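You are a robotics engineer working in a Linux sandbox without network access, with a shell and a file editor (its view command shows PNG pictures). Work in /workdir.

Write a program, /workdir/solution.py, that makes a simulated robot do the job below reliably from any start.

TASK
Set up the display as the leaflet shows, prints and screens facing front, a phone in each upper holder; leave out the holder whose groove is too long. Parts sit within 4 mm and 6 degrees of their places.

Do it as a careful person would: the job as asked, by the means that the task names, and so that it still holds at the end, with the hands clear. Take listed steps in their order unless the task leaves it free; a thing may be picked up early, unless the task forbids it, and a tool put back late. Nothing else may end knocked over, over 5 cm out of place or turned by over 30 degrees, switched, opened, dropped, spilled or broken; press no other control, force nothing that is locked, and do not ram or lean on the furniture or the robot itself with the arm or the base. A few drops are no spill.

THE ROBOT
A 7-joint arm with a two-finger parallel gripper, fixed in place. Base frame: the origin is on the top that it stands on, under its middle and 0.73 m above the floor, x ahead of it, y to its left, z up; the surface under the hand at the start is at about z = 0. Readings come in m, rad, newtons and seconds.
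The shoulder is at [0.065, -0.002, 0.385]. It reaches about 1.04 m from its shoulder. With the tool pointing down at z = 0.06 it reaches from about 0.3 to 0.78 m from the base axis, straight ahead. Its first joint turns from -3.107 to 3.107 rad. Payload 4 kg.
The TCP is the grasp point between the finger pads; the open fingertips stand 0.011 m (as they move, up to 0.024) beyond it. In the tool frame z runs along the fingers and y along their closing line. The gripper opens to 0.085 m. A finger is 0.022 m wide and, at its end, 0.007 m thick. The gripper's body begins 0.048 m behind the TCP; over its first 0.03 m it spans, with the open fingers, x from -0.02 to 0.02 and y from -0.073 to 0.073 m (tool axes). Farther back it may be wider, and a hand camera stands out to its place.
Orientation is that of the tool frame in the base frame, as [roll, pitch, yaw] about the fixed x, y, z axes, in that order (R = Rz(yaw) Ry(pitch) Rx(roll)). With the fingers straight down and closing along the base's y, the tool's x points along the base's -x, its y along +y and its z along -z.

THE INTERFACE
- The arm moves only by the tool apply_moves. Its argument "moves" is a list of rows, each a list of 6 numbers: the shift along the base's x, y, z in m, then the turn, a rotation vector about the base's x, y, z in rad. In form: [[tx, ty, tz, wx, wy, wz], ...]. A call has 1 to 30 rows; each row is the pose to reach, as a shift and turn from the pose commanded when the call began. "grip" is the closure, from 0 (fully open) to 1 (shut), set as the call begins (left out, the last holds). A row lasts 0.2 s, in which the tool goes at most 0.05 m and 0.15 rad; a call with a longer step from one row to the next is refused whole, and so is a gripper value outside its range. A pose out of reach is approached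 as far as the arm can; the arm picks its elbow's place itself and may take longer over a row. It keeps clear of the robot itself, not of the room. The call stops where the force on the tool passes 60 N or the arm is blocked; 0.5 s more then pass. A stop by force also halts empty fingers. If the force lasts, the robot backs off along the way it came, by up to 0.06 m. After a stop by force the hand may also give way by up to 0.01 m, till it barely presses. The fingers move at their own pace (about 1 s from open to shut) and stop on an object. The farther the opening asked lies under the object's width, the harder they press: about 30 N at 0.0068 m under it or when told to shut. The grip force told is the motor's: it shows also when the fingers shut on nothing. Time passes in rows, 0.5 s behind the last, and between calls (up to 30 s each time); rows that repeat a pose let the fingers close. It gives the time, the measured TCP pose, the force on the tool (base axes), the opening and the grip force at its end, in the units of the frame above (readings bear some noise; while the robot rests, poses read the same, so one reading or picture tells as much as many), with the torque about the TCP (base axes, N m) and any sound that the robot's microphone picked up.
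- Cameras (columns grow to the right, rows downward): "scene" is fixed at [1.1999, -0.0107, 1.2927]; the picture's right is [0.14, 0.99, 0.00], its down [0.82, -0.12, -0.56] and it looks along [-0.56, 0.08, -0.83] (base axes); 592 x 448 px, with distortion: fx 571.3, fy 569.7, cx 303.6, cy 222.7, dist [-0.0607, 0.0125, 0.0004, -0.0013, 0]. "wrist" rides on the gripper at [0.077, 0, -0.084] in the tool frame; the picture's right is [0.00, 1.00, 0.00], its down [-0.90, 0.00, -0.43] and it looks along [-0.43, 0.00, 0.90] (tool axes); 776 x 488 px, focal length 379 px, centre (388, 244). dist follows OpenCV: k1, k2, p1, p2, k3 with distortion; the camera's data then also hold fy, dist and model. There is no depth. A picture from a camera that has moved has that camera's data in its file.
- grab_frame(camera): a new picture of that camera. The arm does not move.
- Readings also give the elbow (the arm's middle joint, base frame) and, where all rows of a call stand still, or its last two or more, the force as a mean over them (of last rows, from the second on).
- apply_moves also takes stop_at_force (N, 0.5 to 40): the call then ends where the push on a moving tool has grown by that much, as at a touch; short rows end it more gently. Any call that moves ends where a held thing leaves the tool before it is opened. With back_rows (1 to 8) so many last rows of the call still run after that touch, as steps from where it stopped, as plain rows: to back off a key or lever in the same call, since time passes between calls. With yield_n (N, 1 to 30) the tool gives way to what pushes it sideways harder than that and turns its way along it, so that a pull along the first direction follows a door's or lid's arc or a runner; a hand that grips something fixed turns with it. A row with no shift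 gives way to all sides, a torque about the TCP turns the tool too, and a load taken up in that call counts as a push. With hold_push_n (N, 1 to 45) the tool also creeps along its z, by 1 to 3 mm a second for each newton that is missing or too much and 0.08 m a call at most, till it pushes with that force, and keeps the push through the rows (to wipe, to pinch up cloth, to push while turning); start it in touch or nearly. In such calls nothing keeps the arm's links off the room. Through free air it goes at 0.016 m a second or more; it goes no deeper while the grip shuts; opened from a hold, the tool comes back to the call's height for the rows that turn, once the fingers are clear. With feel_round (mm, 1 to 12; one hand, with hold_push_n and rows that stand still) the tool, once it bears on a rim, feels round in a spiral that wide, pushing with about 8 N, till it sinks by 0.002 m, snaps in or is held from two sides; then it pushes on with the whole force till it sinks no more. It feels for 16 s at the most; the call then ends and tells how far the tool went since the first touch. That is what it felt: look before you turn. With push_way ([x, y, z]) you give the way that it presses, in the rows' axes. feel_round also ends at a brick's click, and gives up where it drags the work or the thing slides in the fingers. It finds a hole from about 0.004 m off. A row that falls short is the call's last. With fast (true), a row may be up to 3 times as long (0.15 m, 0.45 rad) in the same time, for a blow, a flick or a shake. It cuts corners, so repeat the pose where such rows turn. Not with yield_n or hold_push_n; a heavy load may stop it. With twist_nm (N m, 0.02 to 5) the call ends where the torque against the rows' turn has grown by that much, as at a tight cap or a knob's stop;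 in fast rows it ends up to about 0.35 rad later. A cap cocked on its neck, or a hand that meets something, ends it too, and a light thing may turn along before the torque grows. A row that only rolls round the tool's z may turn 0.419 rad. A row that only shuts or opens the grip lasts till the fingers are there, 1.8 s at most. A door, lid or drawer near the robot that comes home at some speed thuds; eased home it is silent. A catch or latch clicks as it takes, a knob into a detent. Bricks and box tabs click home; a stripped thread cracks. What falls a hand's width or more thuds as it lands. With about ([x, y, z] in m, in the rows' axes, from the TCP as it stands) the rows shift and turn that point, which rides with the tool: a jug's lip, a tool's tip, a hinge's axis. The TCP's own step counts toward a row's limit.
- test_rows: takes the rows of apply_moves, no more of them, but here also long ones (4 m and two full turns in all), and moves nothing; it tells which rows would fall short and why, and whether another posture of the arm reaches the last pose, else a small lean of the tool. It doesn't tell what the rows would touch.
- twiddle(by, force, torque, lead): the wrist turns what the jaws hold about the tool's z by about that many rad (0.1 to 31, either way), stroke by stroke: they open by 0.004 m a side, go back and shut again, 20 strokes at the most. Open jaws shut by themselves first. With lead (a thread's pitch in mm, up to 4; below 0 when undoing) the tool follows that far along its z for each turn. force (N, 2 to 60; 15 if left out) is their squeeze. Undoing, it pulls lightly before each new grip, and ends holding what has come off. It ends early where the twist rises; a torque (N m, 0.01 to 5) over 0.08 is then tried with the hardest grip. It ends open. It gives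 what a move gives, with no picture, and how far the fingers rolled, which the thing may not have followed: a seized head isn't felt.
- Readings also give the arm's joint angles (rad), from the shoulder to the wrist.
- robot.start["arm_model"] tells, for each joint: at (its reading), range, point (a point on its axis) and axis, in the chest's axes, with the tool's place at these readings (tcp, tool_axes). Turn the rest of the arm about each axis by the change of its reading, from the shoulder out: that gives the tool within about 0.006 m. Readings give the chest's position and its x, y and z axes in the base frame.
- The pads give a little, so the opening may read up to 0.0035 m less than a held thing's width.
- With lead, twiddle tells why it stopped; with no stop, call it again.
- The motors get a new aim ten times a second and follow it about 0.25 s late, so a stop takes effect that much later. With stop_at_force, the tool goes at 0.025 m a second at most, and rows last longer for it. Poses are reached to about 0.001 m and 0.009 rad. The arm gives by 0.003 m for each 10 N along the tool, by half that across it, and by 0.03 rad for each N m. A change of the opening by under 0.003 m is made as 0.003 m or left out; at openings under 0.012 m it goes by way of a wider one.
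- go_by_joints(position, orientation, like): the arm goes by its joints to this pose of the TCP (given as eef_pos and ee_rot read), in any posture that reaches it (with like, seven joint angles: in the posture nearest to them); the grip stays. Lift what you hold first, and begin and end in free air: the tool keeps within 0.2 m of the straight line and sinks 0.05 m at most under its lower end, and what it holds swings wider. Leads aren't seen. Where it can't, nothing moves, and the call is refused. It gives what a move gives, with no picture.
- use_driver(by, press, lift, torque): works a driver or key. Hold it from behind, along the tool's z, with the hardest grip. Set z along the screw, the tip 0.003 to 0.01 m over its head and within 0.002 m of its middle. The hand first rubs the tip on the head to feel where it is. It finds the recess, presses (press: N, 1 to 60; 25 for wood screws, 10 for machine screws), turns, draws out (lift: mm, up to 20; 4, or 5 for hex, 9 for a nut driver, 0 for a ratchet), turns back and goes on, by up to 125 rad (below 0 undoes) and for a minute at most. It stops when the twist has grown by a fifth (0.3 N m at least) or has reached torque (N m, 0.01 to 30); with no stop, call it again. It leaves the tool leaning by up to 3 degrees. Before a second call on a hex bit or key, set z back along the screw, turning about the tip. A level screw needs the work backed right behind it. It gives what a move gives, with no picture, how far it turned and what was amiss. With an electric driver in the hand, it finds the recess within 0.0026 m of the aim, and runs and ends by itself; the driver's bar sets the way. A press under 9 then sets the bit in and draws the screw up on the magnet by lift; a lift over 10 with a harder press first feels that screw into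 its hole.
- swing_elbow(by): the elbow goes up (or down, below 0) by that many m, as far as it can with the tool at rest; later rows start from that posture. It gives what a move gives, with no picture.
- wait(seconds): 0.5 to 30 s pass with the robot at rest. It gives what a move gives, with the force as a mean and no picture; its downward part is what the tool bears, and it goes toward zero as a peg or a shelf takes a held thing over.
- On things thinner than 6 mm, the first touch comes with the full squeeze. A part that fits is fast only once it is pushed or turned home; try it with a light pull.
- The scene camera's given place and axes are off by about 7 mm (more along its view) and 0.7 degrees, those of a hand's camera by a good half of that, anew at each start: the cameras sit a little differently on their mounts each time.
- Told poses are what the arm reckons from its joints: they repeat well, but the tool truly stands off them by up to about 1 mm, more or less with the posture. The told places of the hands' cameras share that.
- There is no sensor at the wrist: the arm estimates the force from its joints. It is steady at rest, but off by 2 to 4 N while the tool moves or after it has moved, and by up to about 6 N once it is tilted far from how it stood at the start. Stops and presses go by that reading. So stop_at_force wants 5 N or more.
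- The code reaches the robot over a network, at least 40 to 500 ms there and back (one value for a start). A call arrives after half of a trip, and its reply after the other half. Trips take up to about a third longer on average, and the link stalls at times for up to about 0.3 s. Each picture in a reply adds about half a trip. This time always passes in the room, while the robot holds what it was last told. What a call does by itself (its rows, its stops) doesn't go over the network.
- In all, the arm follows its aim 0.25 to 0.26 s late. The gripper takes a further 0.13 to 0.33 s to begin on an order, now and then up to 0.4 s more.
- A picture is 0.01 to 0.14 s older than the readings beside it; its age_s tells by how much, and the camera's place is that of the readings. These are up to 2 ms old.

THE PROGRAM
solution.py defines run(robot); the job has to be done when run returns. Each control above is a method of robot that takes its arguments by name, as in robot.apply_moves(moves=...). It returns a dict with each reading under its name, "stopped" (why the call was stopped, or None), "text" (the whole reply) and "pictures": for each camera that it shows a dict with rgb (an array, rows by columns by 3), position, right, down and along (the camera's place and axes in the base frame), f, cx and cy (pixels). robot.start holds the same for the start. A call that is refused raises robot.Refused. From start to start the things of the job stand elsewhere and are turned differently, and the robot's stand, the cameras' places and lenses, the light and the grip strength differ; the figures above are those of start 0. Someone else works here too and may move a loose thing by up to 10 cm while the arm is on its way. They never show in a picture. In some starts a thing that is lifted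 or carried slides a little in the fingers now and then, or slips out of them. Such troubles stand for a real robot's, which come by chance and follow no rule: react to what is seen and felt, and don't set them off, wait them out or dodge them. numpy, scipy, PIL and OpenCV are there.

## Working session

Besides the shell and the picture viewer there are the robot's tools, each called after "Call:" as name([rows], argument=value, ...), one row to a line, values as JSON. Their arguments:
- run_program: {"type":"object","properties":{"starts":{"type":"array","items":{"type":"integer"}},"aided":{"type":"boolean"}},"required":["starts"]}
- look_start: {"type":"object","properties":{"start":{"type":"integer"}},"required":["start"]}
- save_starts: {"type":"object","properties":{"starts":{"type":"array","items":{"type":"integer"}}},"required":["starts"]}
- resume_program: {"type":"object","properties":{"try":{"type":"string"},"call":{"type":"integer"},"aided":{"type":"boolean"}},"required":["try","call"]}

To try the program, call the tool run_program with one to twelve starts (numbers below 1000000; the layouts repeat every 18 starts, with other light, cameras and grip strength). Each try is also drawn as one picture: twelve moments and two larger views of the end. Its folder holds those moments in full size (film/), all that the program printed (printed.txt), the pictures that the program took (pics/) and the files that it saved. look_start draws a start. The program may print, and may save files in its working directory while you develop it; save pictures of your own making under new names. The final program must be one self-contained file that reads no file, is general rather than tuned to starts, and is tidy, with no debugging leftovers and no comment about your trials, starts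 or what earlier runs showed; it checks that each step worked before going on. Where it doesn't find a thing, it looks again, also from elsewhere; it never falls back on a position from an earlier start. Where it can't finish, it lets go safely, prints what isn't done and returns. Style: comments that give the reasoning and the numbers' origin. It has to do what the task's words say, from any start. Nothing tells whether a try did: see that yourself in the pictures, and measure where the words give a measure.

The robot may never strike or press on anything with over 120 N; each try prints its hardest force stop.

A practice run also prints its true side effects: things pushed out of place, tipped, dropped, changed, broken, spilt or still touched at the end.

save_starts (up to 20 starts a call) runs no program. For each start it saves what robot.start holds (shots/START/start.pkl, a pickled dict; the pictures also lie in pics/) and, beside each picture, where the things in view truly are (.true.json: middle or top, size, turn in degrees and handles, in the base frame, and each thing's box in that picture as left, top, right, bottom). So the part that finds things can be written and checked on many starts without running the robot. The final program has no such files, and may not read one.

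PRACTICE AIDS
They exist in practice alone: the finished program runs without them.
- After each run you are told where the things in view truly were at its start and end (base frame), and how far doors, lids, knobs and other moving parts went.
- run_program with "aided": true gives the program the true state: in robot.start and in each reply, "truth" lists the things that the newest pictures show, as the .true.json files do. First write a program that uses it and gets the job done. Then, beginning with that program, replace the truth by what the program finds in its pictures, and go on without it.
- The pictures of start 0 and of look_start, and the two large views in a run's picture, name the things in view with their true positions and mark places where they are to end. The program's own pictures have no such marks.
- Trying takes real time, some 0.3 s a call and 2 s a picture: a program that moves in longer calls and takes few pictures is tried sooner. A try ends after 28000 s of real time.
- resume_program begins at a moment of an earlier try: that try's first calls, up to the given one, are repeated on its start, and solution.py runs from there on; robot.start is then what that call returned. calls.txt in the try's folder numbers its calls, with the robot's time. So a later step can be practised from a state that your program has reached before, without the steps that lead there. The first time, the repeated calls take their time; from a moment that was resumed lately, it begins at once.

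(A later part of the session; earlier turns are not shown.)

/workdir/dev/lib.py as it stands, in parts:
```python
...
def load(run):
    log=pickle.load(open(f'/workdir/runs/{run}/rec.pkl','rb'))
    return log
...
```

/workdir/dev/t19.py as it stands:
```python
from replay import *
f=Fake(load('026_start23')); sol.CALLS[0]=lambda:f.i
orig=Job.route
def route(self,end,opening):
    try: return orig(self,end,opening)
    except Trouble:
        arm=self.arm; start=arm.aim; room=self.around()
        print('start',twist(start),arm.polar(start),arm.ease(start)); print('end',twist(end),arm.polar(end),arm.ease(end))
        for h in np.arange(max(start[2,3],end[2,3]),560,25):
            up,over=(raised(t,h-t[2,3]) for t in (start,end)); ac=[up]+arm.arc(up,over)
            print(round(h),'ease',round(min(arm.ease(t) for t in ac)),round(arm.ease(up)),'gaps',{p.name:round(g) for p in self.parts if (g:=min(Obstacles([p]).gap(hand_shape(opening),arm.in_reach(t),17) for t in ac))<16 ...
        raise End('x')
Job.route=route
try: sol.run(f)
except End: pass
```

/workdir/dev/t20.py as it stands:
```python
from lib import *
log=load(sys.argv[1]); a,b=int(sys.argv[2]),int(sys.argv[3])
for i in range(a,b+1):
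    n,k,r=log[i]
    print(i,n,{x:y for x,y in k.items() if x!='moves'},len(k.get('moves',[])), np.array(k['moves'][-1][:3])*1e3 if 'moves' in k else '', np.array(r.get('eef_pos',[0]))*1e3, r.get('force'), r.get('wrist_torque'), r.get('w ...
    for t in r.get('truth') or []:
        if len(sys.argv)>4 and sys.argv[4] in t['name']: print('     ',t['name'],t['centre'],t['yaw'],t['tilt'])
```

```bash
cd /workdir/dev; python3 verdict.py 028_start{23,12,19,24,26}; for s in 23 12 19 24 26 33; do python3 events.py 028_start$s | cut -c1-170; done; sed -i 's/026_start23/028_start33/; s/except Trouble:/except GiveUp:/' t19.py; python3 t19.py | cut -c1-200; grep -E "^(7[0-9]|8[0-9]|9[0-9]|1[0-2][0-9]) " ../runs/028_start23/notes.txt | cut -c1-150 | head -40
```

```text
== 028_start23 394 purple phone holder [ 2.  -1.5  0. ] yaw 0 tilt 0; purple name tile [ 0.  -2.5  0. ] yaw 0 tilt 0
    79 TROUBLE shelf the plinth is not where it was
    107 TROUBLE shelf the plinth is not where it was
== 028_start12 348 all within 2.4 mm / 2 deg
== 028_start19 334 dummy phone [-2.7  0.5  0. ] yaw 0 tilt 20; dummy phone [-1.6  1.9  0. ] yaw 1 tilt 21
== 028_start24 383 all within 2.4 mm / 2 deg
== 028_start26 408 dummy phone [-2.3  2.6  0. ] yaw 1 tilt 21
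== 028_start23 394
  361 IN HAND dummy phone [-3.5 -0.   3. ] w 76.5 z 179.0 tilt 16 20
  383 IN HAND dummy phone [-3.8  0.1  2.9] w 76.5 z 179.0 tilt 16 21
== 028_start12 348
  28 MOVED display plinth [295. 189.  21.] 135.0 0 -> [311. 205.  21.] 135.0 0 hand at 73 81
  61 IN HAND display riser [-0.2 -0.8  4.2] w 12.1 z 111.0 tilt 0 1
  200 IN HAND yellow name tile [-0.3  0.3  3.6] w 48.1 z 74.0 tilt 0 0
  315 IN HAND dummy phone [-2.9 -0.1  1.8] w 76.3 z 179.0 tilt 16 20
  328 IN HAND dummy phone [2.1 0.2 4.1] w 70.7 z 316.0 tilt 0 10
  337 IN HAND dummy phone [-4.3  0.1  2.2] w 76.3 z 179.0 tilt 16 21
== 028_start19 334
  28 MOVED display plinth [259. 224.  21.] 135.0 0 -> [278. 242.  21.] 135.0 0 hand at 72 79
  301 IN HAND dummy phone [-2.8 -0.1  2.1] w 76.5 z 179.0 tilt 17 20
  323 IN HAND dummy phone [-4.5  0.1  1.7] w 76.5 z 179.0 tilt 16 21
== 028_start24 383
  184 IN HAND white phone holder [-0.6 -0.6  3.1] w 65.2 z 48.0 tilt 0 0
  333 IN HAND dummy phone [-3.4  0.   0.4] w 76.4 z 180.0 tilt 16 20
  355 IN HAND dummy phone [-3.4  0.3  1.7] w 76.4 z 179.0 tilt 16 21
== 028_start26 408
  99 IN HAND green sign [4.2 0.  0. ] w 85.3 z 165.0 tilt 0 5
  171 MOVED purple phone holder [216. 231. 125.] 45.0 0 -> [211. 226. 125.] 46.0 0 hand at 197 204
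  330 IN HAND dummy phone [-3.1  0.   1.5] w 76.5 z 179.0 tilt 16 20
  352 IN HAND dummy phone [-4.7  0.1  1.8] w 76.5 z 179.0 tilt 16 21
== 028_start33 85
start [ 346.8  -485.42   99.97    4.92  139.48   12.99] [ -80.52  530.88   99.97   41.11    2.05 -103.52] 189.85736803333702
end [228.65  -9.88 185.57 104.37 103.81 -37.65] [ 49.1  256.72 185.57 -26.18  30.14  40.59] 16.27869056780122
186 ease 16 191 gaps {} {'robot': -12, 'riser': 10}
211 ease 21 189 gaps {} {'robot': -12, 'riser': 14}
236 ease 28 186 gaps {} {'robot': -12}
261 ease 37 181 gaps {} {'robot': -12}
286 ease 48 176 gaps {} {'robot': -12}
311 ease 61 169 gaps {} {'robot': -12}
336 ease 75 162 gaps {} {'robot': -12}
361 ease 90 153 gaps {} {'robot': -12}
386 ease 107 143 gaps {} {'robot': -12}
411 ease 124 133 gaps {} {'robot': -12}
436 ease 121 121 gaps {} {'robot': -12}
461 ease 109 109 gaps {} {'robot': -12}
486 ease 96 96 gaps {} {'robot': -12}
511 ease 83 83 gaps {} {'robot': -12}
536 ease 68 68 gaps {} {'robot': -2}
72 gripped 27.90 [0.80 -1.60 0.20] [0.63 -0.06 -0.25 -0.28 0.14 -0.03]
74 held shelf [0.11 0.27 -0.62 0.02 -0.07 0.13] 0.79 220
77 held shelf [0.19 0.15 -0.24 -0.04 0.07 0.06] 0.92 213
79 held shelf [0.29 -0.00 -0.13 -0.09 0.01 0.05] 0.91 213
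79 fit plinth [0.13 -0.59 0.06 -0.00 -0.01 -0.13] 0.33 34
79 TROUBLE shelf the plinth is not where it was
83 held shelf [0.06 -0.04 0.04 0.09 0.05 0.09] 0.86 214
87 down [0.00 0.00 0.00] [-0.63 -0.23 1.18] [0.27 -0.05 -0.05] [0.70 -0.30 -2.40]
93 plinth [-3.85 1.69 -0.72 -0.06 -0.13 1.71] 0.45 463
93 plinth [-3.65 -2.05 -1.47 -0.51 -0.15 1.75] 0.83 584
93 grasp shelf 4.08 [-13.4 -0.00 40.5] 180.00 35.00
96 fit shelf [0.49 0.30 0.19 -0.05 0.04 0.05] 0.95 300
100 gripped 27.90 [0.80 0.30 1.90] [0.47 -0.25 -0.60 -0.32 -0.33 -0.02]
102 held shelf [0.14 0.21 -0.27 0.06 0.17 0.03] 0.77 222
105 held shelf [0.06 0.19 -0.32 -0.06 0.17 0.09] 0.91 213
107 held shelf [0.15 0.02 -0.11 -0.10 0.06 0.06] 0.92 213
107 fit plinth [0.34 -0.64 0.09 -0.01 -0.01 -0.01] 0.29 37
107 TROUBLE shelf the plinth is not where it was
111 held shelf [-0.04 -0.07 0.05 0.08 0.03 0.11] 0.83 216
115 down [0.00 0.00 0.00] [-0.51 0.20 1.77] [-0.19 -0.03 0.07] [0.70 -1.00 -2.50]
121 plinth [-0.04 2.45 -0.27 0.35 -0.15 1.71] 0.44 463
121 plinth [-3.42 -2.52 -1.35 -0.35 -0.27 1.76] 0.83 584
121 grasp shelf 4.08 [-13.4 -0.00 40.5] 180.00 35.00
124 fit shelf [1.02 0.43 0.21 0.08 0.01 0.26] 0.90 302
128 gripped 27.90 [-0.30 -2.30 0.20] [0.25 0.57 -0.06 -0.03 0.10 -0.15]
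```

```bash
cd /workdir/dev; python3 t20.py 028_start26 165 173 purple | grep -v "tile" | cut -c1-220; grep -E "^(15[0-9]|16[0-9]|17[0-2]|28[0-9]|29[0-9]|30[0-9]) " ../runs/028_start26/notes.txt | grep -E "purple h|grasp|down" | cut -c1-140; python3 - <<'EOF'
import json
d=json.load(open('/workdir/shots/0/pics/000_scene.true.json')); print({k:(v if k!='things' else len(v)) for k,v in d.items()}); print([t for t in d['things'] if 'dummy' in t['name']][0])
EOF
```

```text
165 apply_moves {} 26 [ 135.46 -246.3    26.55] [399.9 208.8 114.1] [0.6, -1.8, -0.2] [0.29, 0.0, 0.1] 0.0595 329.4 
      purple phone holder [0.216, 0.231, 0.125] 45.0 0
166 apply_moves {} 2 [  0.     0.   -18.75] [400.3 208.8  95.5] [0.0, -2.3, 0.8] [0.34, 0.0, -0.05] 0.0595 330.5 
      purple phone holder [0.216, 0.231, 0.125] 45.0 0
167 grab_frame {'camera': 'wrist'} 0  [0.] None None None None 
      purple phone holder [0.216, 0.231, 0.125] 45.0 0
168 apply_moves {'stop_at_force': 16} 8 [ -0.05   0.07 -29.84] [400.2 208.7  65.9] [0.9, -1.6, 0.6] [0.15, 0.13, 0.03] 0.0595 333.0 
      purple phone holder [0.216, 0.231, 0.125] 45.0 0
169 grab_frame {'camera': 'wrist'} 0  [0.] None None None None 
      purple phone holder [0.216, 0.231, 0.125] 45.0 0
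170 apply_moves {} 2 [ 0.9  -0.07 -6.74] [400.6 208.8  59. ] [0.0, -0.8, 1.2] [0.05, -0.05, 0.08] 0.0595 334.6 
      purple phone holder [0.216, 0.231, 0.125] 45.0 0
171 apply_moves {'stop_at_force': 8} 8 [  0.   0. -11.] [401.1 209.2  52.9] [0.5, -0.5, 2.8] [0.07, 0.12, 0.01] 0.0595 337.0 stopped in row 8: the force on the tool changed by as much as was asked; the commanded pose now
      purple phone holder [0.211, 0.226, 0.125] 46.0 0
172 apply_moves {} 3 [0. 0. 0.] [401.1 209.1  52.9] [0.8, -0.2, 2.2] [0.07, 0.12, 0.01] 0.0595 338.2 
      purple phone holder [0.211, 0.226, 0.125] 46.0 0
173 apply_moves {'grip': 0.23529411764705888} 1 [0. 0. 0.] [401.1 209.1  52.8] [0.6, -0.4, 1.7] [0.03, 0.1, 0.03] 0.0649 339.5 
      purple phone holder [0.211, 0.226, 0.125] 46.0 0
151 down [0.00 0.00 0.00] [-0.26 0.04 0.68] [-0.18 0.12 -0.11] [1.10 -1.50 0.50]
155 fit purple holder [-0.16 0.16 0.05 0.00 0.00 0.17] 0.99 154
155 rests purple holder [-0.16 0.16 0.05 0.00 0.00 0.17] [0.24 0.17]
155 grasp white holder 1.37 [0.00 10.0 25.5] -90.00 0.00
172 down [0.00 0.00 0.00] [0.20 -0.21 -0.20] [0.12 0.15 0.06] [0.80 -0.20 2.20]
283 fit purple holder [0.67 6.62 1.99 2.13 0.25 0.75] 0.76 231
283 rests purple holder [0.67 6.62 1.99 2.13 0.25 0.75] [6.23 2.28]
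283 grasp purple holder 0.30 [0.00 20.0 26.5] -90.00 0.00
286 fit purple holder [-1.53 -0.48 -0.20 -0.13 -0.06 -0.35] 0.95 156
295 fit purple holder [-0.11 2.66 0.07 0.00 0.00 -0.08] 0.95 154
295 rests purple holder [-0.11 2.66 0.07 0.00 0.00 -0.08] [2.67 0.08]
295 grasp purple holder 1.67 [0.00 20.0 26.5] -90.00 0.00
297 fit purple holder [-0.18 0.30 0.33 0.04 0.09 0.11] 0.96 155
306 fit purple holder [-0.37 0.65 0.05 0.00 0.00 0.12] 0.96 155
306 rests purple holder [-0.37 0.65 0.05 0.00 0.00 0.12] [0.75 0.12]
{'time_s': 0.0, 'things': 16}
{'name': 'dummy phone', 'centre': [0.093, 0.327, 0.085], 'size': [0.071, 0.01, 0.146], 'yaw': 135.0, 'tilt': 0, 'foot_top_z': [0.012, 0.158], 'box': [355, 107, 375, 153]}
```

View /workdir/runs/028_start26/film.png

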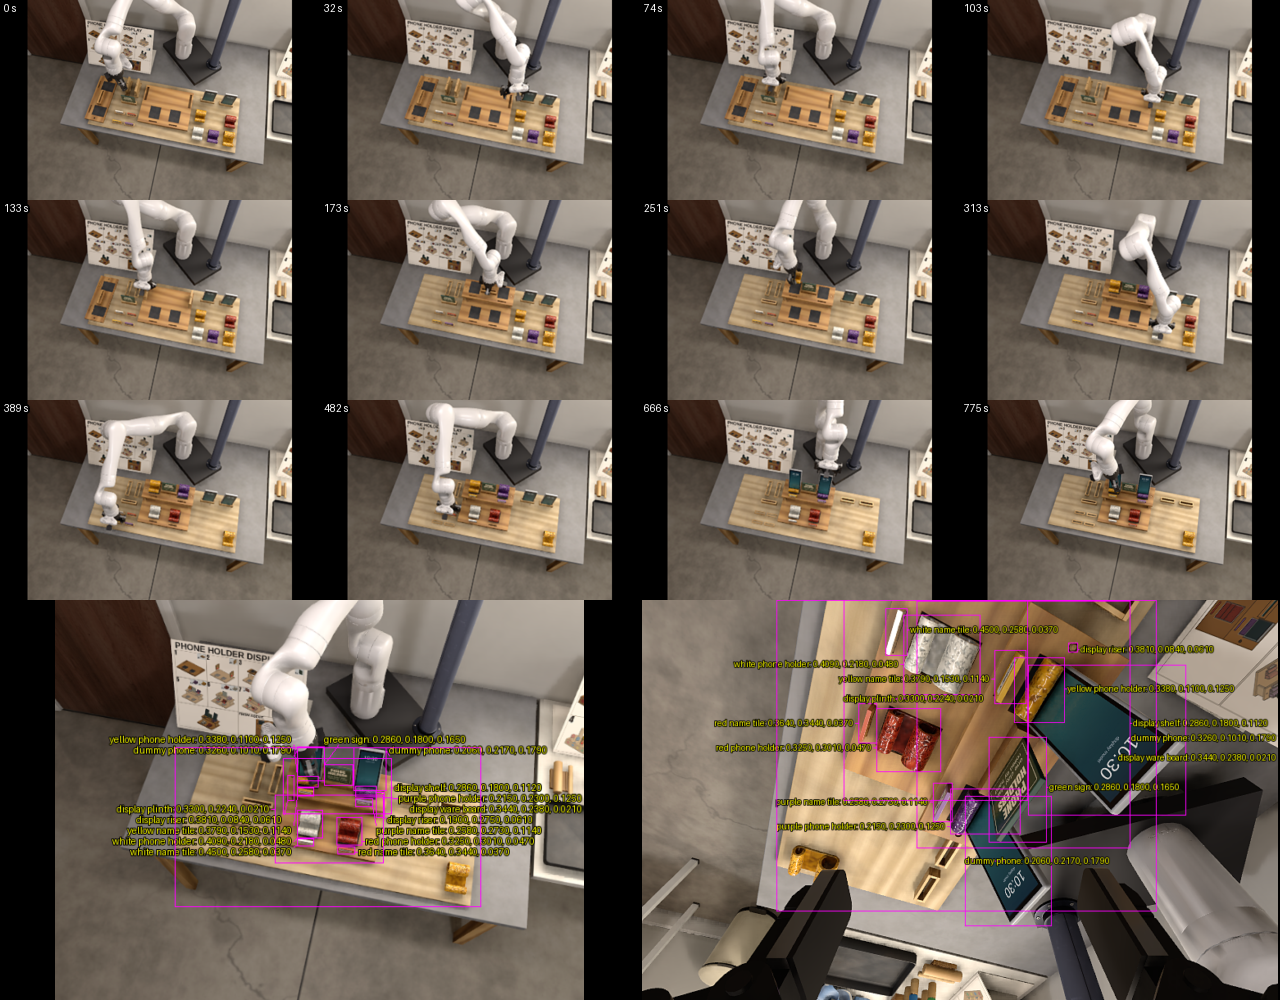

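```bash
cd /workdir/dev; wc -l src/*; cat src/10_head.py src/20_shapes.py
```

```text
   80 src/10_head.py
  235 src/20_shapes.py
  380 src/30_vision.py
  141 src/40_arm.py
  111 src/50_parts.py
  663 src/60_job.py
 1610 total
"""Sets up the phone-holder display in the order of its leaflet.

    risers -> shelf -> sign -> upper holders -> lower holders -> name tiles -> phones

Every part is found by fitting its drawing (edges or outline) to pictures of the hand's
camera. The slots leave half a millimetre a side, no more than the arm scatters, so a part
is measured in the fingers together with its slot, and is then felt into place.

Lengths are in mm and angles in degrees, except in the calls to the robot. A pose is a
4 x 4 matrix. Each part's frame lies in the middle of its underside, with x to the right,
y to the back and z up as the part stands in the finished display.
"""
from collections import namedtuple
from itertools import permutations, product

import cv2
import numpy as np
from numpy.linalg import inv, norm
from scipy.spatial.transform import Rotation


class Trouble(Exception):
    """A step has not worked, but may be tried again; the message says how it failed."""


class GiveUp(Exception):
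    """A step can't be done."""


# ---------------------------------------------------------------------------------- poses

def pose(at=(0, 0, 0), turn=(0, 0, 0)):
    """The pose with this place and this rotation vector."""
    matrix = np.eye(4)
    matrix[:3, :3] = Rotation.from_rotvec(np.radians(turn)).as_matrix()
    matrix[:3, 3] = at
    return matrix


def twist(matrix):
    """Place and rotation vector of a pose, as six numbers."""
    return np.r_[matrix[:3, 3], np.degrees(Rotation.from_matrix(matrix[:3, :3]).as_rotvec())]


def untwist(six):
    return pose(six[:3], six[3:])


def put(matrix, points):
    return np.asarray(points, float) @ matrix[:3, :3].T + matrix[:3, 3]


def raised(matrix, by):
    return pose((0, 0, by)) @ matrix


def heading_of(matrix):
    return np.degrees(np.arctan2(matrix[1, 0], matrix[0, 0]))


def tilt_of(matrix):
    return np.degrees(np.arccos(np.clip(matrix[2, 2], -1, 1)))


def apart(one, other):
    """Distance and angle between two poses."""
    six = twist(inv(one) @ other)
    return norm(six[:3]), norm(six[3:])


def wrapped(angle):
    return (angle + 180) % 360 - 180


def pointing_down(heading, front=0, right=0):
    """A hand whose camera is on the side `heading`, its wrist leaning to -y and to +x."""
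    return (pose(turn=(front, 0, 0)) @ pose(turn=(0, right, 0))
            @ pose(turn=(0, 0, heading)) @ pose(turn=(180, 0, 0)))


# --------------------------------------------------------------------------------- shapes

# Kinds of edge: any change, dark to bright, a bright line, and the rim of a felt-lined pad.
ANY, STEP, LINE, FELT = range(4)


class Shape:
    """Convex solids, which hide things and get in the way, and the edges a camera sees."""

    def __init__(self):
        self.corners = []               # of each solid
        self.planes = []                # of each solid: outward normals and offsets
        self.edges = np.zeros((0, 8))   # samples: point, direction, kind, weight; none if it is rounded
        self.skin = np.zeros((0, 3))    # points all over the surface

    def prism(self, profile, left, right, spacing=5):
        """Adds a solid with a convex, anticlockwise profile in (y, z), from x = left to right."""
        profile = np.array(profile, float)
        sides = np.roll(profile, -1, 0) - profile
        normals = np.c_[np.zeros(len(sides)), sides[:, 1], -sides[:, 0]] / norm(sides, axis=1)[:, None]
        self.planes.append(np.r_[np.c_[normals, -(normals[:, 1:] * profile).sum(1)],
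                                 [[-1, 0, 0, left], [1, 0, 0, -right]]])
        self.corners.append(np.array([(x, y, z) for x in (left, right) for y, z in profile]))
        rim = np.concatenate([np.linspace(a, a + side, int(norm(side) / spacing) + 1, endpoint=False)
                              for a, side in zip(profile, sides)])
        rings = int(np.ptp(profile, axis=0).min() / 2 / spacing) + 1
        face = np.concatenate([rim + (rim.mean(0) - rim) * k / rings for k in range(1, rings + 1)])
        layers = [(x, rim) for x in np.linspace(left, right, int((right - left) / spacing) + 2)]
        self.skin = np.concatenate([self.skin] + [np.c_[np.full(len(points), x), points]
                                                  for x, points in layers + [(left, face), (right, face)]])
        return self

    def box(self, xs, ys, zs, spacing=5):
        (left, right), (front, back), (low, high) = sorted(xs), sorted(ys), sorted(zs)
        return self.prism([(front, low), (back, low), (back, high), (front, high)], left, right, spacing)

    def block(self, middle, size, spacing=5):
        """Adds a box that stands on the point `middle`."""
        (x, y, z), (width, depth, height) = middle, size
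        return self.box((x - width / 2, x + width / 2), (y - depth / 2, y + depth / 2), (z, z + height), spacing)

    def line(self, start, end, kind=ANY):
        """Adds an edge. A short one weighs as much as a long one, for it tells as much."""
        start, end = np.array(start, float), np.array(end, float)
        length = norm(end - start)
        count = int(np.clip(length / 2.5, min(7, max(1, length - 2)), 30))
        points = start + np.outer(np.arange(1, count + 1) / (count + 1), end - start)
        about = [*(end - start) / length, kind, 1 / max(count, 7)]
        self.edges = np.r_[self.edges, np.c_[points, np.tile(about, (count, 1))]]
        return self

    def outline(self, corners, kind=ANY):
        for start, end in zip(corners, corners[1:] + corners[:1]):
            self.line(start, end, kind)
        return self

    def rectangle(self, middle, size, kind=ANY):
        (x, y, z), (width, depth) = middle, size
        return self.outline([(x + i * width / 2, y + j * depth / 2, z)
                             for i, j in ((-1, -1), (1, -1), (1, 1), (-1, 1))], kind)

    def circle(self, middle, diameter, kind=ANY):
        return self.outline([np.add(middle, (diameter / 2 * np.cos(a), diameter / 2 * np.sin(a), 0))
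                             for a in np.radians(np.arange(0, 360, 30))], kind)

    def plate(self, size, inset=0):
        """Adds a box on the origin with its twelve edges, which show `inset` if they are rounded."""
        width, depth, height = np.subtract(size, 2 * inset)
        for i, j in product((-0.5, 0.5), repeat=2):
            self.line((i * width, j * depth, inset), (i * width, j * depth, inset + height))
        self.rectangle((0, 0, inset), (width, depth)).rectangle((0, 0, inset + height), (width, depth))
        return self.block((0, 0, inset), (width, depth, height))

    def printed(self, size, half_width, start, end, kind):
        """Adds a rectangle on a plate's front. For a STEP, start is below if it is dark inside."""
        return self.outline([(i * half_width, -size[1] / 2, z)
                             for i, z in ((-1, start), (1, start), (1, end), (-1, end))], kind)


# The kit's measures, taken from calibrated close pictures; the depths by touch.
BOARD_TOP = 12                          # the ware board, on which the parts are laid out
PLINTH_SIZE = (300, 245, 18)
SHELF_SIZE = (300, 118, 12)
SIGN_BLOCK = (92, 28, 22)               # on the shelf's middle; it carries the sign's slot
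RISER_SIZE = (12, 90, 78)
PEG = (8, 11)                           # diameter and height, on the riser's top
SIGN_SIZE = (80, 6, 100)
TILE_SIZE = (48, 6, 30)
PHONE_SIZE = (71, 10, 146)
HOLDER_WIDTH, HOLDER_LENGTH, LONG_HOLDER_LENGTH = 60, 74, 86
PAD = (64, 78)                          # a holder's place: a felt-lined recess
PLINTH_Y = 20                           # the plinth stands this far behind the board's middle
RISER_X, RISER_Y = 135, 63.5
LOWER_X, LOWER_PAD_Y, LOWER_TILE_Y = 60, -50, -108
UPPER_X, UPPER_PAD_Y, UPPER_TILE_Y = 85, 12, -46
PAD_DEPTH, TILE_DEPTH, RISER_DEPTH, SIGN_DEPTH = 3, 8, 13, 14
PLAY = 1                                # by which a slot is wider and longer than its part

# The racks that are fixed to the ware board, from the board's middle.
RISER_RACKS = [(-255, 100), (-197, 100)]
SIGN_RACK = (-227.5, 5)
TILE_RACKS = [(-267.5, -70), (-192.5, -70), (-267.5, -130), (-192.5, -130)]
PHONE_RACKS = [(240, 115), (355, 115)]


def deck(size, pad_x, pad_y, tile_y):
    """What plinth and shelf share: a board with two pads and a tile's slot before each."""
    top = size[2]
    shape = Shape().block((0, 0, 0), size, 8).rectangle((0, 0, top), size[:2])
    for side in (-1, 1):
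        shape.rectangle((side * pad_x, pad_y, top), PAD, FELT)
        shape.rectangle((side * pad_x, tile_y, top), np.add(TILE_SIZE[:2], PLAY), STEP)
    return shape


def plinth_shape():
    shape = deck(PLINTH_SIZE, LOWER_X, LOWER_PAD_Y, LOWER_TILE_Y)
    for side in (-1, 1):
        shape.rectangle((side * RISER_X, RISER_Y, PLINTH_SIZE[2]), np.add(RISER_SIZE[:2], PLAY), STEP)
    return shape


def shelf_shape():
    shape = deck(SHELF_SIZE, UPPER_X, UPPER_PAD_Y, UPPER_TILE_Y).block((0, 0, SHELF_SIZE[2]), SIGN_BLOCK)
    top = SHELF_SIZE[2] + SIGN_BLOCK[2]
    shape.rectangle((0, 0, top), SIGN_BLOCK[:2]).rectangle((0, 0, top), np.add(SIGN_SIZE[:2], PLAY), STEP)
    for side in (-1, 1):
        shape.circle((side * RISER_X, 0, SHELF_SIZE[2]), PEG[0] + PLAY, STEP)
    return shape


def riser_shape():
    return Shape().plate(RISER_SIZE, 0.1).block((0, 0, RISER_SIZE[2]), (PEG[0], PEG[0], PEG[1]))


def holder_shape(length):
    """A clay slab rolled up at both ends: 21 x 28 mm in front, 34 x 41 mm behind. Its outline
    lies 0.4 mm inside the bumps of its glaze."""
    shape, side, end = Shape(), HOLDER_WIDTH / 2 - 0.4, length / 2 - 0.4
    angles = np.radians(np.arange(0, 360, 22.5))
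    for middle, half_length, half_height in ((10.5 - end, 10.5, 13.8), (end - 17, 17, 20.2)):
        fullness = np.where(np.sin(angles) < 0, 0.78, 0.95)   # the rolls are squarer below
        y, z = (np.sign(v) * np.abs(v) ** fullness for v in (np.cos(angles), np.sin(angles)))
        shape.prism(np.c_[middle + half_length * y, half_height * (1 + z)], -side, side)
    return shape.box((-side, side), (10.5 - end, end - 17), (0, 4.5))


def room_shape():
    """From the plinth: the table, and a wedge that holds the leaflet behind the ware board."""
    return (Shape().block((0, 0, -BOARD_TOP - 50), (3000, 3000, 50), 1000)
            .prism([(155, -BOARD_TOP), (480, -BOARD_TOP), (480, 265), (350, 265)], -700, -50, 40))


def board_shape():
    """The ware board and its racks, with the origin on its top."""
    shape = Shape().block((0, 0, -BOARD_TOP), (880, 350, BOARD_TOP), 100).rectangle((0, 0, 0), (880, 350))
    for places, size in ((RISER_RACKS, (27, 105, 12)), ([SIGN_RACK], (95, 21, 30)),
                         (TILE_RACKS, (63, 20, 8)), (PHONE_RACKS, (86, 25, 30))):
        for x, y in places:
            shape.block((x, y, 0), size, 100)
    return shape


PLINTH, SHELF, RISER, BOARD = plinth_shape(), shelf_shape(), riser_shape(), board_shape()
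SIGN = Shape().plate(SIGN_SIZE, 0.2).printed(SIGN_SIZE, 35.9, 20.3, 95.7, LINE)       # its white border
TILE = Shape().plate(TILE_SIZE, 0.2).printed(TILE_SIZE, 18.35, 25.4, 13.6, STEP)      # its white label
PHONE = (Shape().plate(PHONE_SIZE, 0.5).printed(PHONE_SIZE, 33, 2.6, 143.4, STEP)     # its dark glass
         .printed(PHONE_SIZE, 29.9, 138.6, 7.2, STEP))                                # and its lit screen
ROOM = room_shape()
# The robot's mounting plate, with the arm's foot and a mast on it.
ROBOT = (Shape().box((-120, 120), (-130, 215), (0, 102), 20).block((65, 0, 100), (100, 100, 350), 40)
         .block((-60, 165, 100), (80, 80, 900), 40))
HOLDER, LONG_HOLDER = holder_shape(HOLDER_LENGTH), holder_shape(LONG_HOLDER_LENGTH)
FULL_OPENING = 85


def fingertip(opening):
    """How far the tips stand beyond the TCP: 24 shut, 11 open; they swing on 57 mm links."""
    return 24 - 57.2 + np.sqrt(57.2 ** 2 - (opening / 2 - 5.6) ** 2)


def hand_shape(opening, known={}):
    """The hand in the tool's frame. A rib doubles each finger's thickness just behind its tip."""
    opening = round(float(opening) * 2) / 2
    if opening not in known:
        half, tip, shape = opening / 2, fingertip(opening), Shape()
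        for side in (-1, 1):
            shape.box((-11, 11), (side * half, side * (half + 7)), (tip - 38, tip), 4)
            shape.box((-8, 8), (side * (half + 7), side * (half + 14)), (tip - 40, tip - 4), 4)
            shape.box((-15, 15), (side * half, side * min(half + 34, 73)), (-48, tip - 38), 6)
        shape.box((-20, 20), (-73, 73), (-90, -48), 7)
        shape.box((-36, 36), (-36, 36), (-150, -78), 10)     # the gripper's round base
        shape.box((-42, 42), (-42, 42), (-320, -150), 20)    # the wrist
        shape.box((-88, -42), (-50, 50), (-225, -165), 15)   # a housing on the wrist
        shape.box((40, 92), (-23, 23), (-125, -76), 7)       # the camera
        shape.box((-54, 40), (-20, 20), (-110, -83), 7)      # its bracket, which stands out behind
        known[opening] = shape
    return known[opening]


Solid = namedtuple("Solid", "planes corners middle radius")


def solids_of(shape, where):
    back, solids = inv(where), []
    for planes, corners in zip(shape.planes, shape.corners):
        corners = put(where, corners)
        middle = corners.mean(0)
        solids.append(Solid(planes @ back, corners, middle, norm(corners - middle, axis=1).max()))
    return solids


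def clearance(points, solids, enough=40):
    """The least distance of the points from the solids (never too much), up to `enough`."""
    least, low, high = enough, points.min(0), points.max(0)
    for planes, corners, _, _ in solids:
        if (corners.min(0) < high + least).all() and (corners.max(0) > low - least).all():
            least = min(least, (planes[:, :3] @ points.T + planes[:, 3:]).max(0).min())
    return least


def hidden(points, eye, solids):
    """Which points the solids hide from the eye. A solid doesn't hide its own surface."""
    result = np.zeros(len(points), bool)
    for planes, *_ in solids:
        start = planes[:, :3] @ eye + planes[:, 3] + 0.3
        rate = (points - eye) @ planes[:, :3].T
        rate[np.abs(rate) < 1e-9] = 1e-9
        crossing = -start / rate
        enters = np.where(rate < 0, crossing, 0).max(1)
        leaves = np.where(rate > 0, crossing, 1).min(1)
        result |= (enters < np.minimum(leaves, 1)) & (enters > 0)
    return result
```

```bash
cd /workdir/dev; cat src/40_arm.py src/50_parts.py
```

```text
# ------------------------------------------------------------------------------------ arm

class Arm:
    """Moves the hand by rows, and keeps track of where it is and of how the wrist is wound."""

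    def __init__(self, robot):
        self.robot = robot
        self.read(robot.start)
        self.aim = self.at                      # where the last command should bring the hand
        model = robot.start["arm_model"]
        chest = np.array(robot.start["chest position"])
        shoulder, elbow, wrist, tcp = ((np.array(point) + chest) * 1000
                                       for point in (*model["point"][1::2], model["tcp"]))
        self.shoulder = shoulder
        self.upper_arm, self.forearm, self.hand = norm(elbow - shoulder), norm(wrist - elbow), norm(tcp - wrist)
        bend = model["range"][3][1]
        self.least_reach = np.sqrt(self.upper_arm ** 2 + self.forearm ** 2
                                   + 2 * self.upper_arm * self.forearm * np.cos(bend))
        self.most_reach = self.upper_arm + self.forearm - 12        # with the elbow still a little bent
        self.mount, self.balance = TOLD_MOUNT, np.ones(3)

    def read(self, reply):
        self.at = np.eye(4)
        self.at[:3, :3] = Rotation.from_euler("xyz", reply["ee_rot"]).as_matrix()
        self.at[:3, 3] = np.array(reply["eef_pos"]) * 1000
        self.opening = reply["width"] * 1000
        self.force = np.array(reply["force"])
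        self.joints = np.degrees(reply["joint angles"])
        self.stopped = reply["stopped"]

    def polar(self, tool):
        """Azimuth and radius of the wrist, the TCP's height, the hand's lean and its spin.

        Lean and spin count from the radial direction; at spin 0 the camera is on the far
        side and the last joint in the middle of its range.
        """
        wrist = tool[:3, 3] - self.hand * tool[:3, 2] - self.shoulder
        azimuth = np.degrees(np.arctan2(wrist[1], wrist[0]))
        local = pose(turn=(0, 0, -azimuth)) @ tool
        axis = np.cross((0, 0, 1), -local[:3, 2])
        lean = axis / max(norm(axis), 1e-9) * (180 - tilt_of(local))
        return np.array([azimuth, norm(wrist[:2]), tool[2, 3], *lean[:2], heading_of(pose(turn=-lean) @ local)])

    def from_polar(self, azimuth, radius, height, lean_x, lean_y, spin):
        tool = pose(turn=(0, 0, azimuth)) @ pose((radius, 0, 0), (lean_x, lean_y, 0)) @ pointing_down(spin)
        tool[:3, 3] += self.shoulder + self.hand * tool[:3, 2]
        tool[2, 3] = height
        return tool

    def ease(self, tool):
        """How well the arm reaches the pose: the margin, in mm, to being folded or stretched."""
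        reach = norm(tool[:3, 3] - self.hand * tool[:3, 2] - self.shoulder)
        return min(reach - self.least_reach, self.most_reach - reach)

    def in_reach(self, tool):
        """The pose, shifted to or from the shoulder's axis as far as the arm needs."""
        polar, height = self.polar(tool), (tool[:3, 3] - self.hand * tool[:3, 2] - self.shoulder)[2]
        polar[1] = np.clip(polar[1], *np.sqrt(np.maximum(np.square([self.least_reach, self.most_reach]) - height ** 2, 0)))
        return self.from_polar(*polar)

    def arc(self, start, end, bulge=0):
        """Poses round the shoulder from start to end; the wrist turns the way that unwinds it."""
        first, last = self.polar(start), self.polar(end)
        q = self.joints
        heading = q[0] - q[2] * np.cos(np.radians(q[1])) - q[4] * np.cos(np.radians(q[1] + q[3])) + q[6]
        wound = heading - self.polar(self.at)[0]
        if abs(first[5]) > 100:
            first[5] = wound + wrapped(first[5] - wound)
        if abs(last[5]) > 170 and abs(first[5]) > 100:
            last[5] = first[5] + wrapped(last[5] - first[5])
        change = np.abs(last - first)
        length = np.radians(change[0]) * max(first[1], last[1]) + change[1] + change[2] + np.pi * bulge
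        count = int(max(length / 25, (change[0] + change[3] + change[4] + change[5]) / 6)) + 1
        return [self.from_polar(*(first + (last - first) * share + (0, bulge * np.sin(np.pi * share), 0, 0, 0, 0)))
                for share in np.arange(1, count + 1) / count]

    @staticmethod
    def straight(start, end, step=25):
        distance, angle = apart(start, end)
        count = int(max(distance / step, angle / 5)) + 1
        turn = twist(inv(start) @ end)[3:]
        poses = [start @ pose(turn=turn * k / count) for k in range(1, count + 1)]
        for k, each in enumerate(poses, 1):
            each[:3, 3] = start[:3, 3] + (end[:3, 3] - start[:3, 3]) * k / count
        return poses

    def rows(self, poses):
        """The poses as shifts and turns from the aim; the turns run on past half a circle."""
        rows, last = [], np.zeros(3)
        for each in poses:
            turn = Rotation.from_matrix(each[:3, :3] @ self.aim[:3, :3].T).as_rotvec()
            other = turn * (1 - 2 * np.pi / max(norm(turn), 1e-9))
            last = min(turn, other, key=lambda vector: norm(vector - last))
            rows.append([float(value) for value in (*(each[:3, 3] - self.aim[:3, 3]) / 1000, *last)])
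        return rows

    def follow(self, poses, opening=None, touching=False, **options):
        """Runs through the poses. Returns whether it got to the last one.

        In free air, half of the remaining error is put down to the arm's sag and lag, and
        is made up for in the next move.
        """
        if opening is not None:
            options["grip"] = float(np.clip(1 - opening / FULL_OPENING, 0, 1))
        for first in range(0, len(poses), 26):
            chunk = poses[first:first + 26]
            self.read(self.robot.apply_moves(moves=self.rows(chunk), **options))
            self.aim = chunk[-1]
            distance, angle = apart(self.aim, self.at)
            if self.stopped or distance > 4 or angle > 2.5:
                self.aim = self.at
                return False
        if not touching:
            self.aim = self.aim @ untwist(twist(inv(self.aim) @ self.at) / 2)
        return True

    def go(self, end, step=25, **options):
        return self.follow(self.straight(self.aim, end, step), **options)

    def grip(self, opening):
        """Sets the opening and waits for the fingers, which take up to 1.8 s."""
        self.follow([self.aim], opening=opening, touching=True)
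        for _ in range(3):
            before = self.opening
            self.follow([self.aim], touching=True)
            if abs(self.opening - before) < 0.3:
                break

    def look(self):
        picture = self.robot.grab_frame(camera="wrist")["pictures"]["wrist"]
        return View(picture, self.opening, self.mount, self.balance)

    def viewpoint(self, target, distance, heading, pitch=0):
        """The hand's pose that shows the target a little above the picture's middle, clear of
        the fingers. With a pitch of 25 degrees the camera looks straight down."""
        tool = pointing_down(heading) @ pose(turn=(0, pitch, 0))
        camera = tool @ self.mount
        tool[:3, 3] = target - put(camera, (0, -0.17 * distance, distance))
        return tool


# ------------------------------------------------------------------------ parts and grasps

Grasp = namedtuple("Grasp", "tool width cost")          # `tool` is in the part's frame


class Step:
    """A part that goes `depth` down into its base. It is lowered to `entry` and comes to rest
    at `place`, both in the base's frame."""

    def __init__(self, part, base, place, depth, entry=None, deck=None):
        self.part, self.base, self.place, self.depth = part, base, place, depth
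        self.entry = place if entry is None else entry
        self.deck = deck or base        # the plinth or the shelf under it
        self.misses = []                # where the part has come down on the rim

    @property
    def goal(self):
        return self.base.where @ self.entry

    def error(self):
        """How far the part's middle and its axes are off, as last seen."""
        if self.part.lost:
            return np.inf, np.inf
        middle = pose((0, 0, self.part.shape.skin[:, 2].max() / 2))
        return apart(self.base.where @ self.place @ middle, self.part.where @ middle)

    def within(self, distance, angle):
        return all(np.less(self.error(), (distance, angle)))


def grasp_at(point, beyond, width, heading, front=0, right=0, cost=0):
    """Pads on the point and fingertips `beyond` it. An upright hand is the best."""
    tool = pose(point) @ pointing_down(heading, front, right) @ pose((0, 0, beyond - fingertip(width)))
    return Grasp(tool, width, cost + (front ** 2 + right ** 2) / 300)


def plate_grasps(size, hold, beyond):
    """Across x, `hold` below the top. Closing that way, the hand may lean away from the robot."""
    return [grasp_at((0, 0, size[2] - hold), beyond, size[0], heading, front, 0, heading > 0)
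            for heading in (-90, 90) for front in range(-24, 49, 6)]


def holder_grasps():
    """By the flat ends, at the middle or at either roll, or else over both rolls."""
    ends = [grasp_at((0, y, z), beyond, HOLDER_WIDTH, heading, front, 0, cost + (heading > 0) / 2)
            for y, z, beyond, cost in ((10, 18, 11, 0), (20, 20, 12, 0.3), (-26, 15, 6, 3), (-29, 15, 2, 5))
            for heading in (-90, 90) for front in range(-24, 49, 6)]
    # The line through both rolls' axes rises by 9 degrees.
    rolls = [grasp_at((x, 0, 17), 6 - abs(right) / 8, HOLDER_LENGTH, heading, front, right, 2 + abs(x) / 12)
             for x in (0, -12, 12) for heading in (0, 180) for front in (4, 9, 13)
             for right in (0, -10, 10, -20, 20, -30, 30, -40, 40, -47, 47, -54, 54)]
    return ends + rolls


def shelf_grasps():
    """By the sign's block, with the tips' corners 3 mm above the shelf."""
    return [grasp_at((x, 0, SHELF_SIZE[2] + 3 + 11 * abs(np.sin(np.radians(right)))), 0, SIGN_BLOCK[1],
                     heading, 0, right, abs(x) / 10)
            for x in (0, -25, 25) for heading in (0, 180) for right in range(-40, 41, 5)]


GRASPS = {RISER: plate_grasps(RISER_SIZE, 14, 14), SIGN: plate_grasps(SIGN_SIZE, 14, 14),
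          TILE: plate_grasps(TILE_SIZE, 7, 7), PHONE: plate_grasps(PHONE_SIZE, 16, 16),
          HOLDER: holder_grasps(), SHELF: shelf_grasps()}


class Part:
    """A thing and where it is; if it rests on another part, it keeps its place on that."""

    def __init__(self, name, shape, where, base=None, colour=None):
        self.name, self.shape, self.colour = name, shape, colour
        self.base, self.place, self.lost = base, where, False
        self.glaze = colour if shape in (HOLDER, LONG_HOLDER) else None
        self.home = self.where          # where it can be put down, if it has to be

    @property
    def where(self):
        return self.base.where @ self.place if self.base else self.place

    @where.setter
    def where(self, where):
        self.place = inv(self.base.where) @ where if self.base else where

    def stands_at(self, where):
        """Notes that it has been found, or put down, outside the display."""
        self.base, self.place, self.home, self.lost = None, where, where, False

    def mark_lost(self):
        self.lost = True
        return self


class Obstacles:
    """Parts as they stand now, to measure gaps to."""

    def __init__(self, parts):
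        self.solids = [solid for part in parts for solid in solids_of(part.shape, part.where)]
        self.points = np.concatenate([put(part.where, part.shape.skin) for part in parts])

    def gap(self, shape, where, enough=20):
        """How near the shape comes to any of them; corners count on both sides."""
        points = put(where, shape.skin)
        least = clearance(points, self.solids, enough)
        near = ((self.points > points.min(0) - least) & (self.points < points.max(0) + least)).all(1)
        return clearance(self.points[near], solids_of(shape, where), least) if near.any() else least


def backed_off(tool, by):
    return tool @ pose((0, 0, -by))
```

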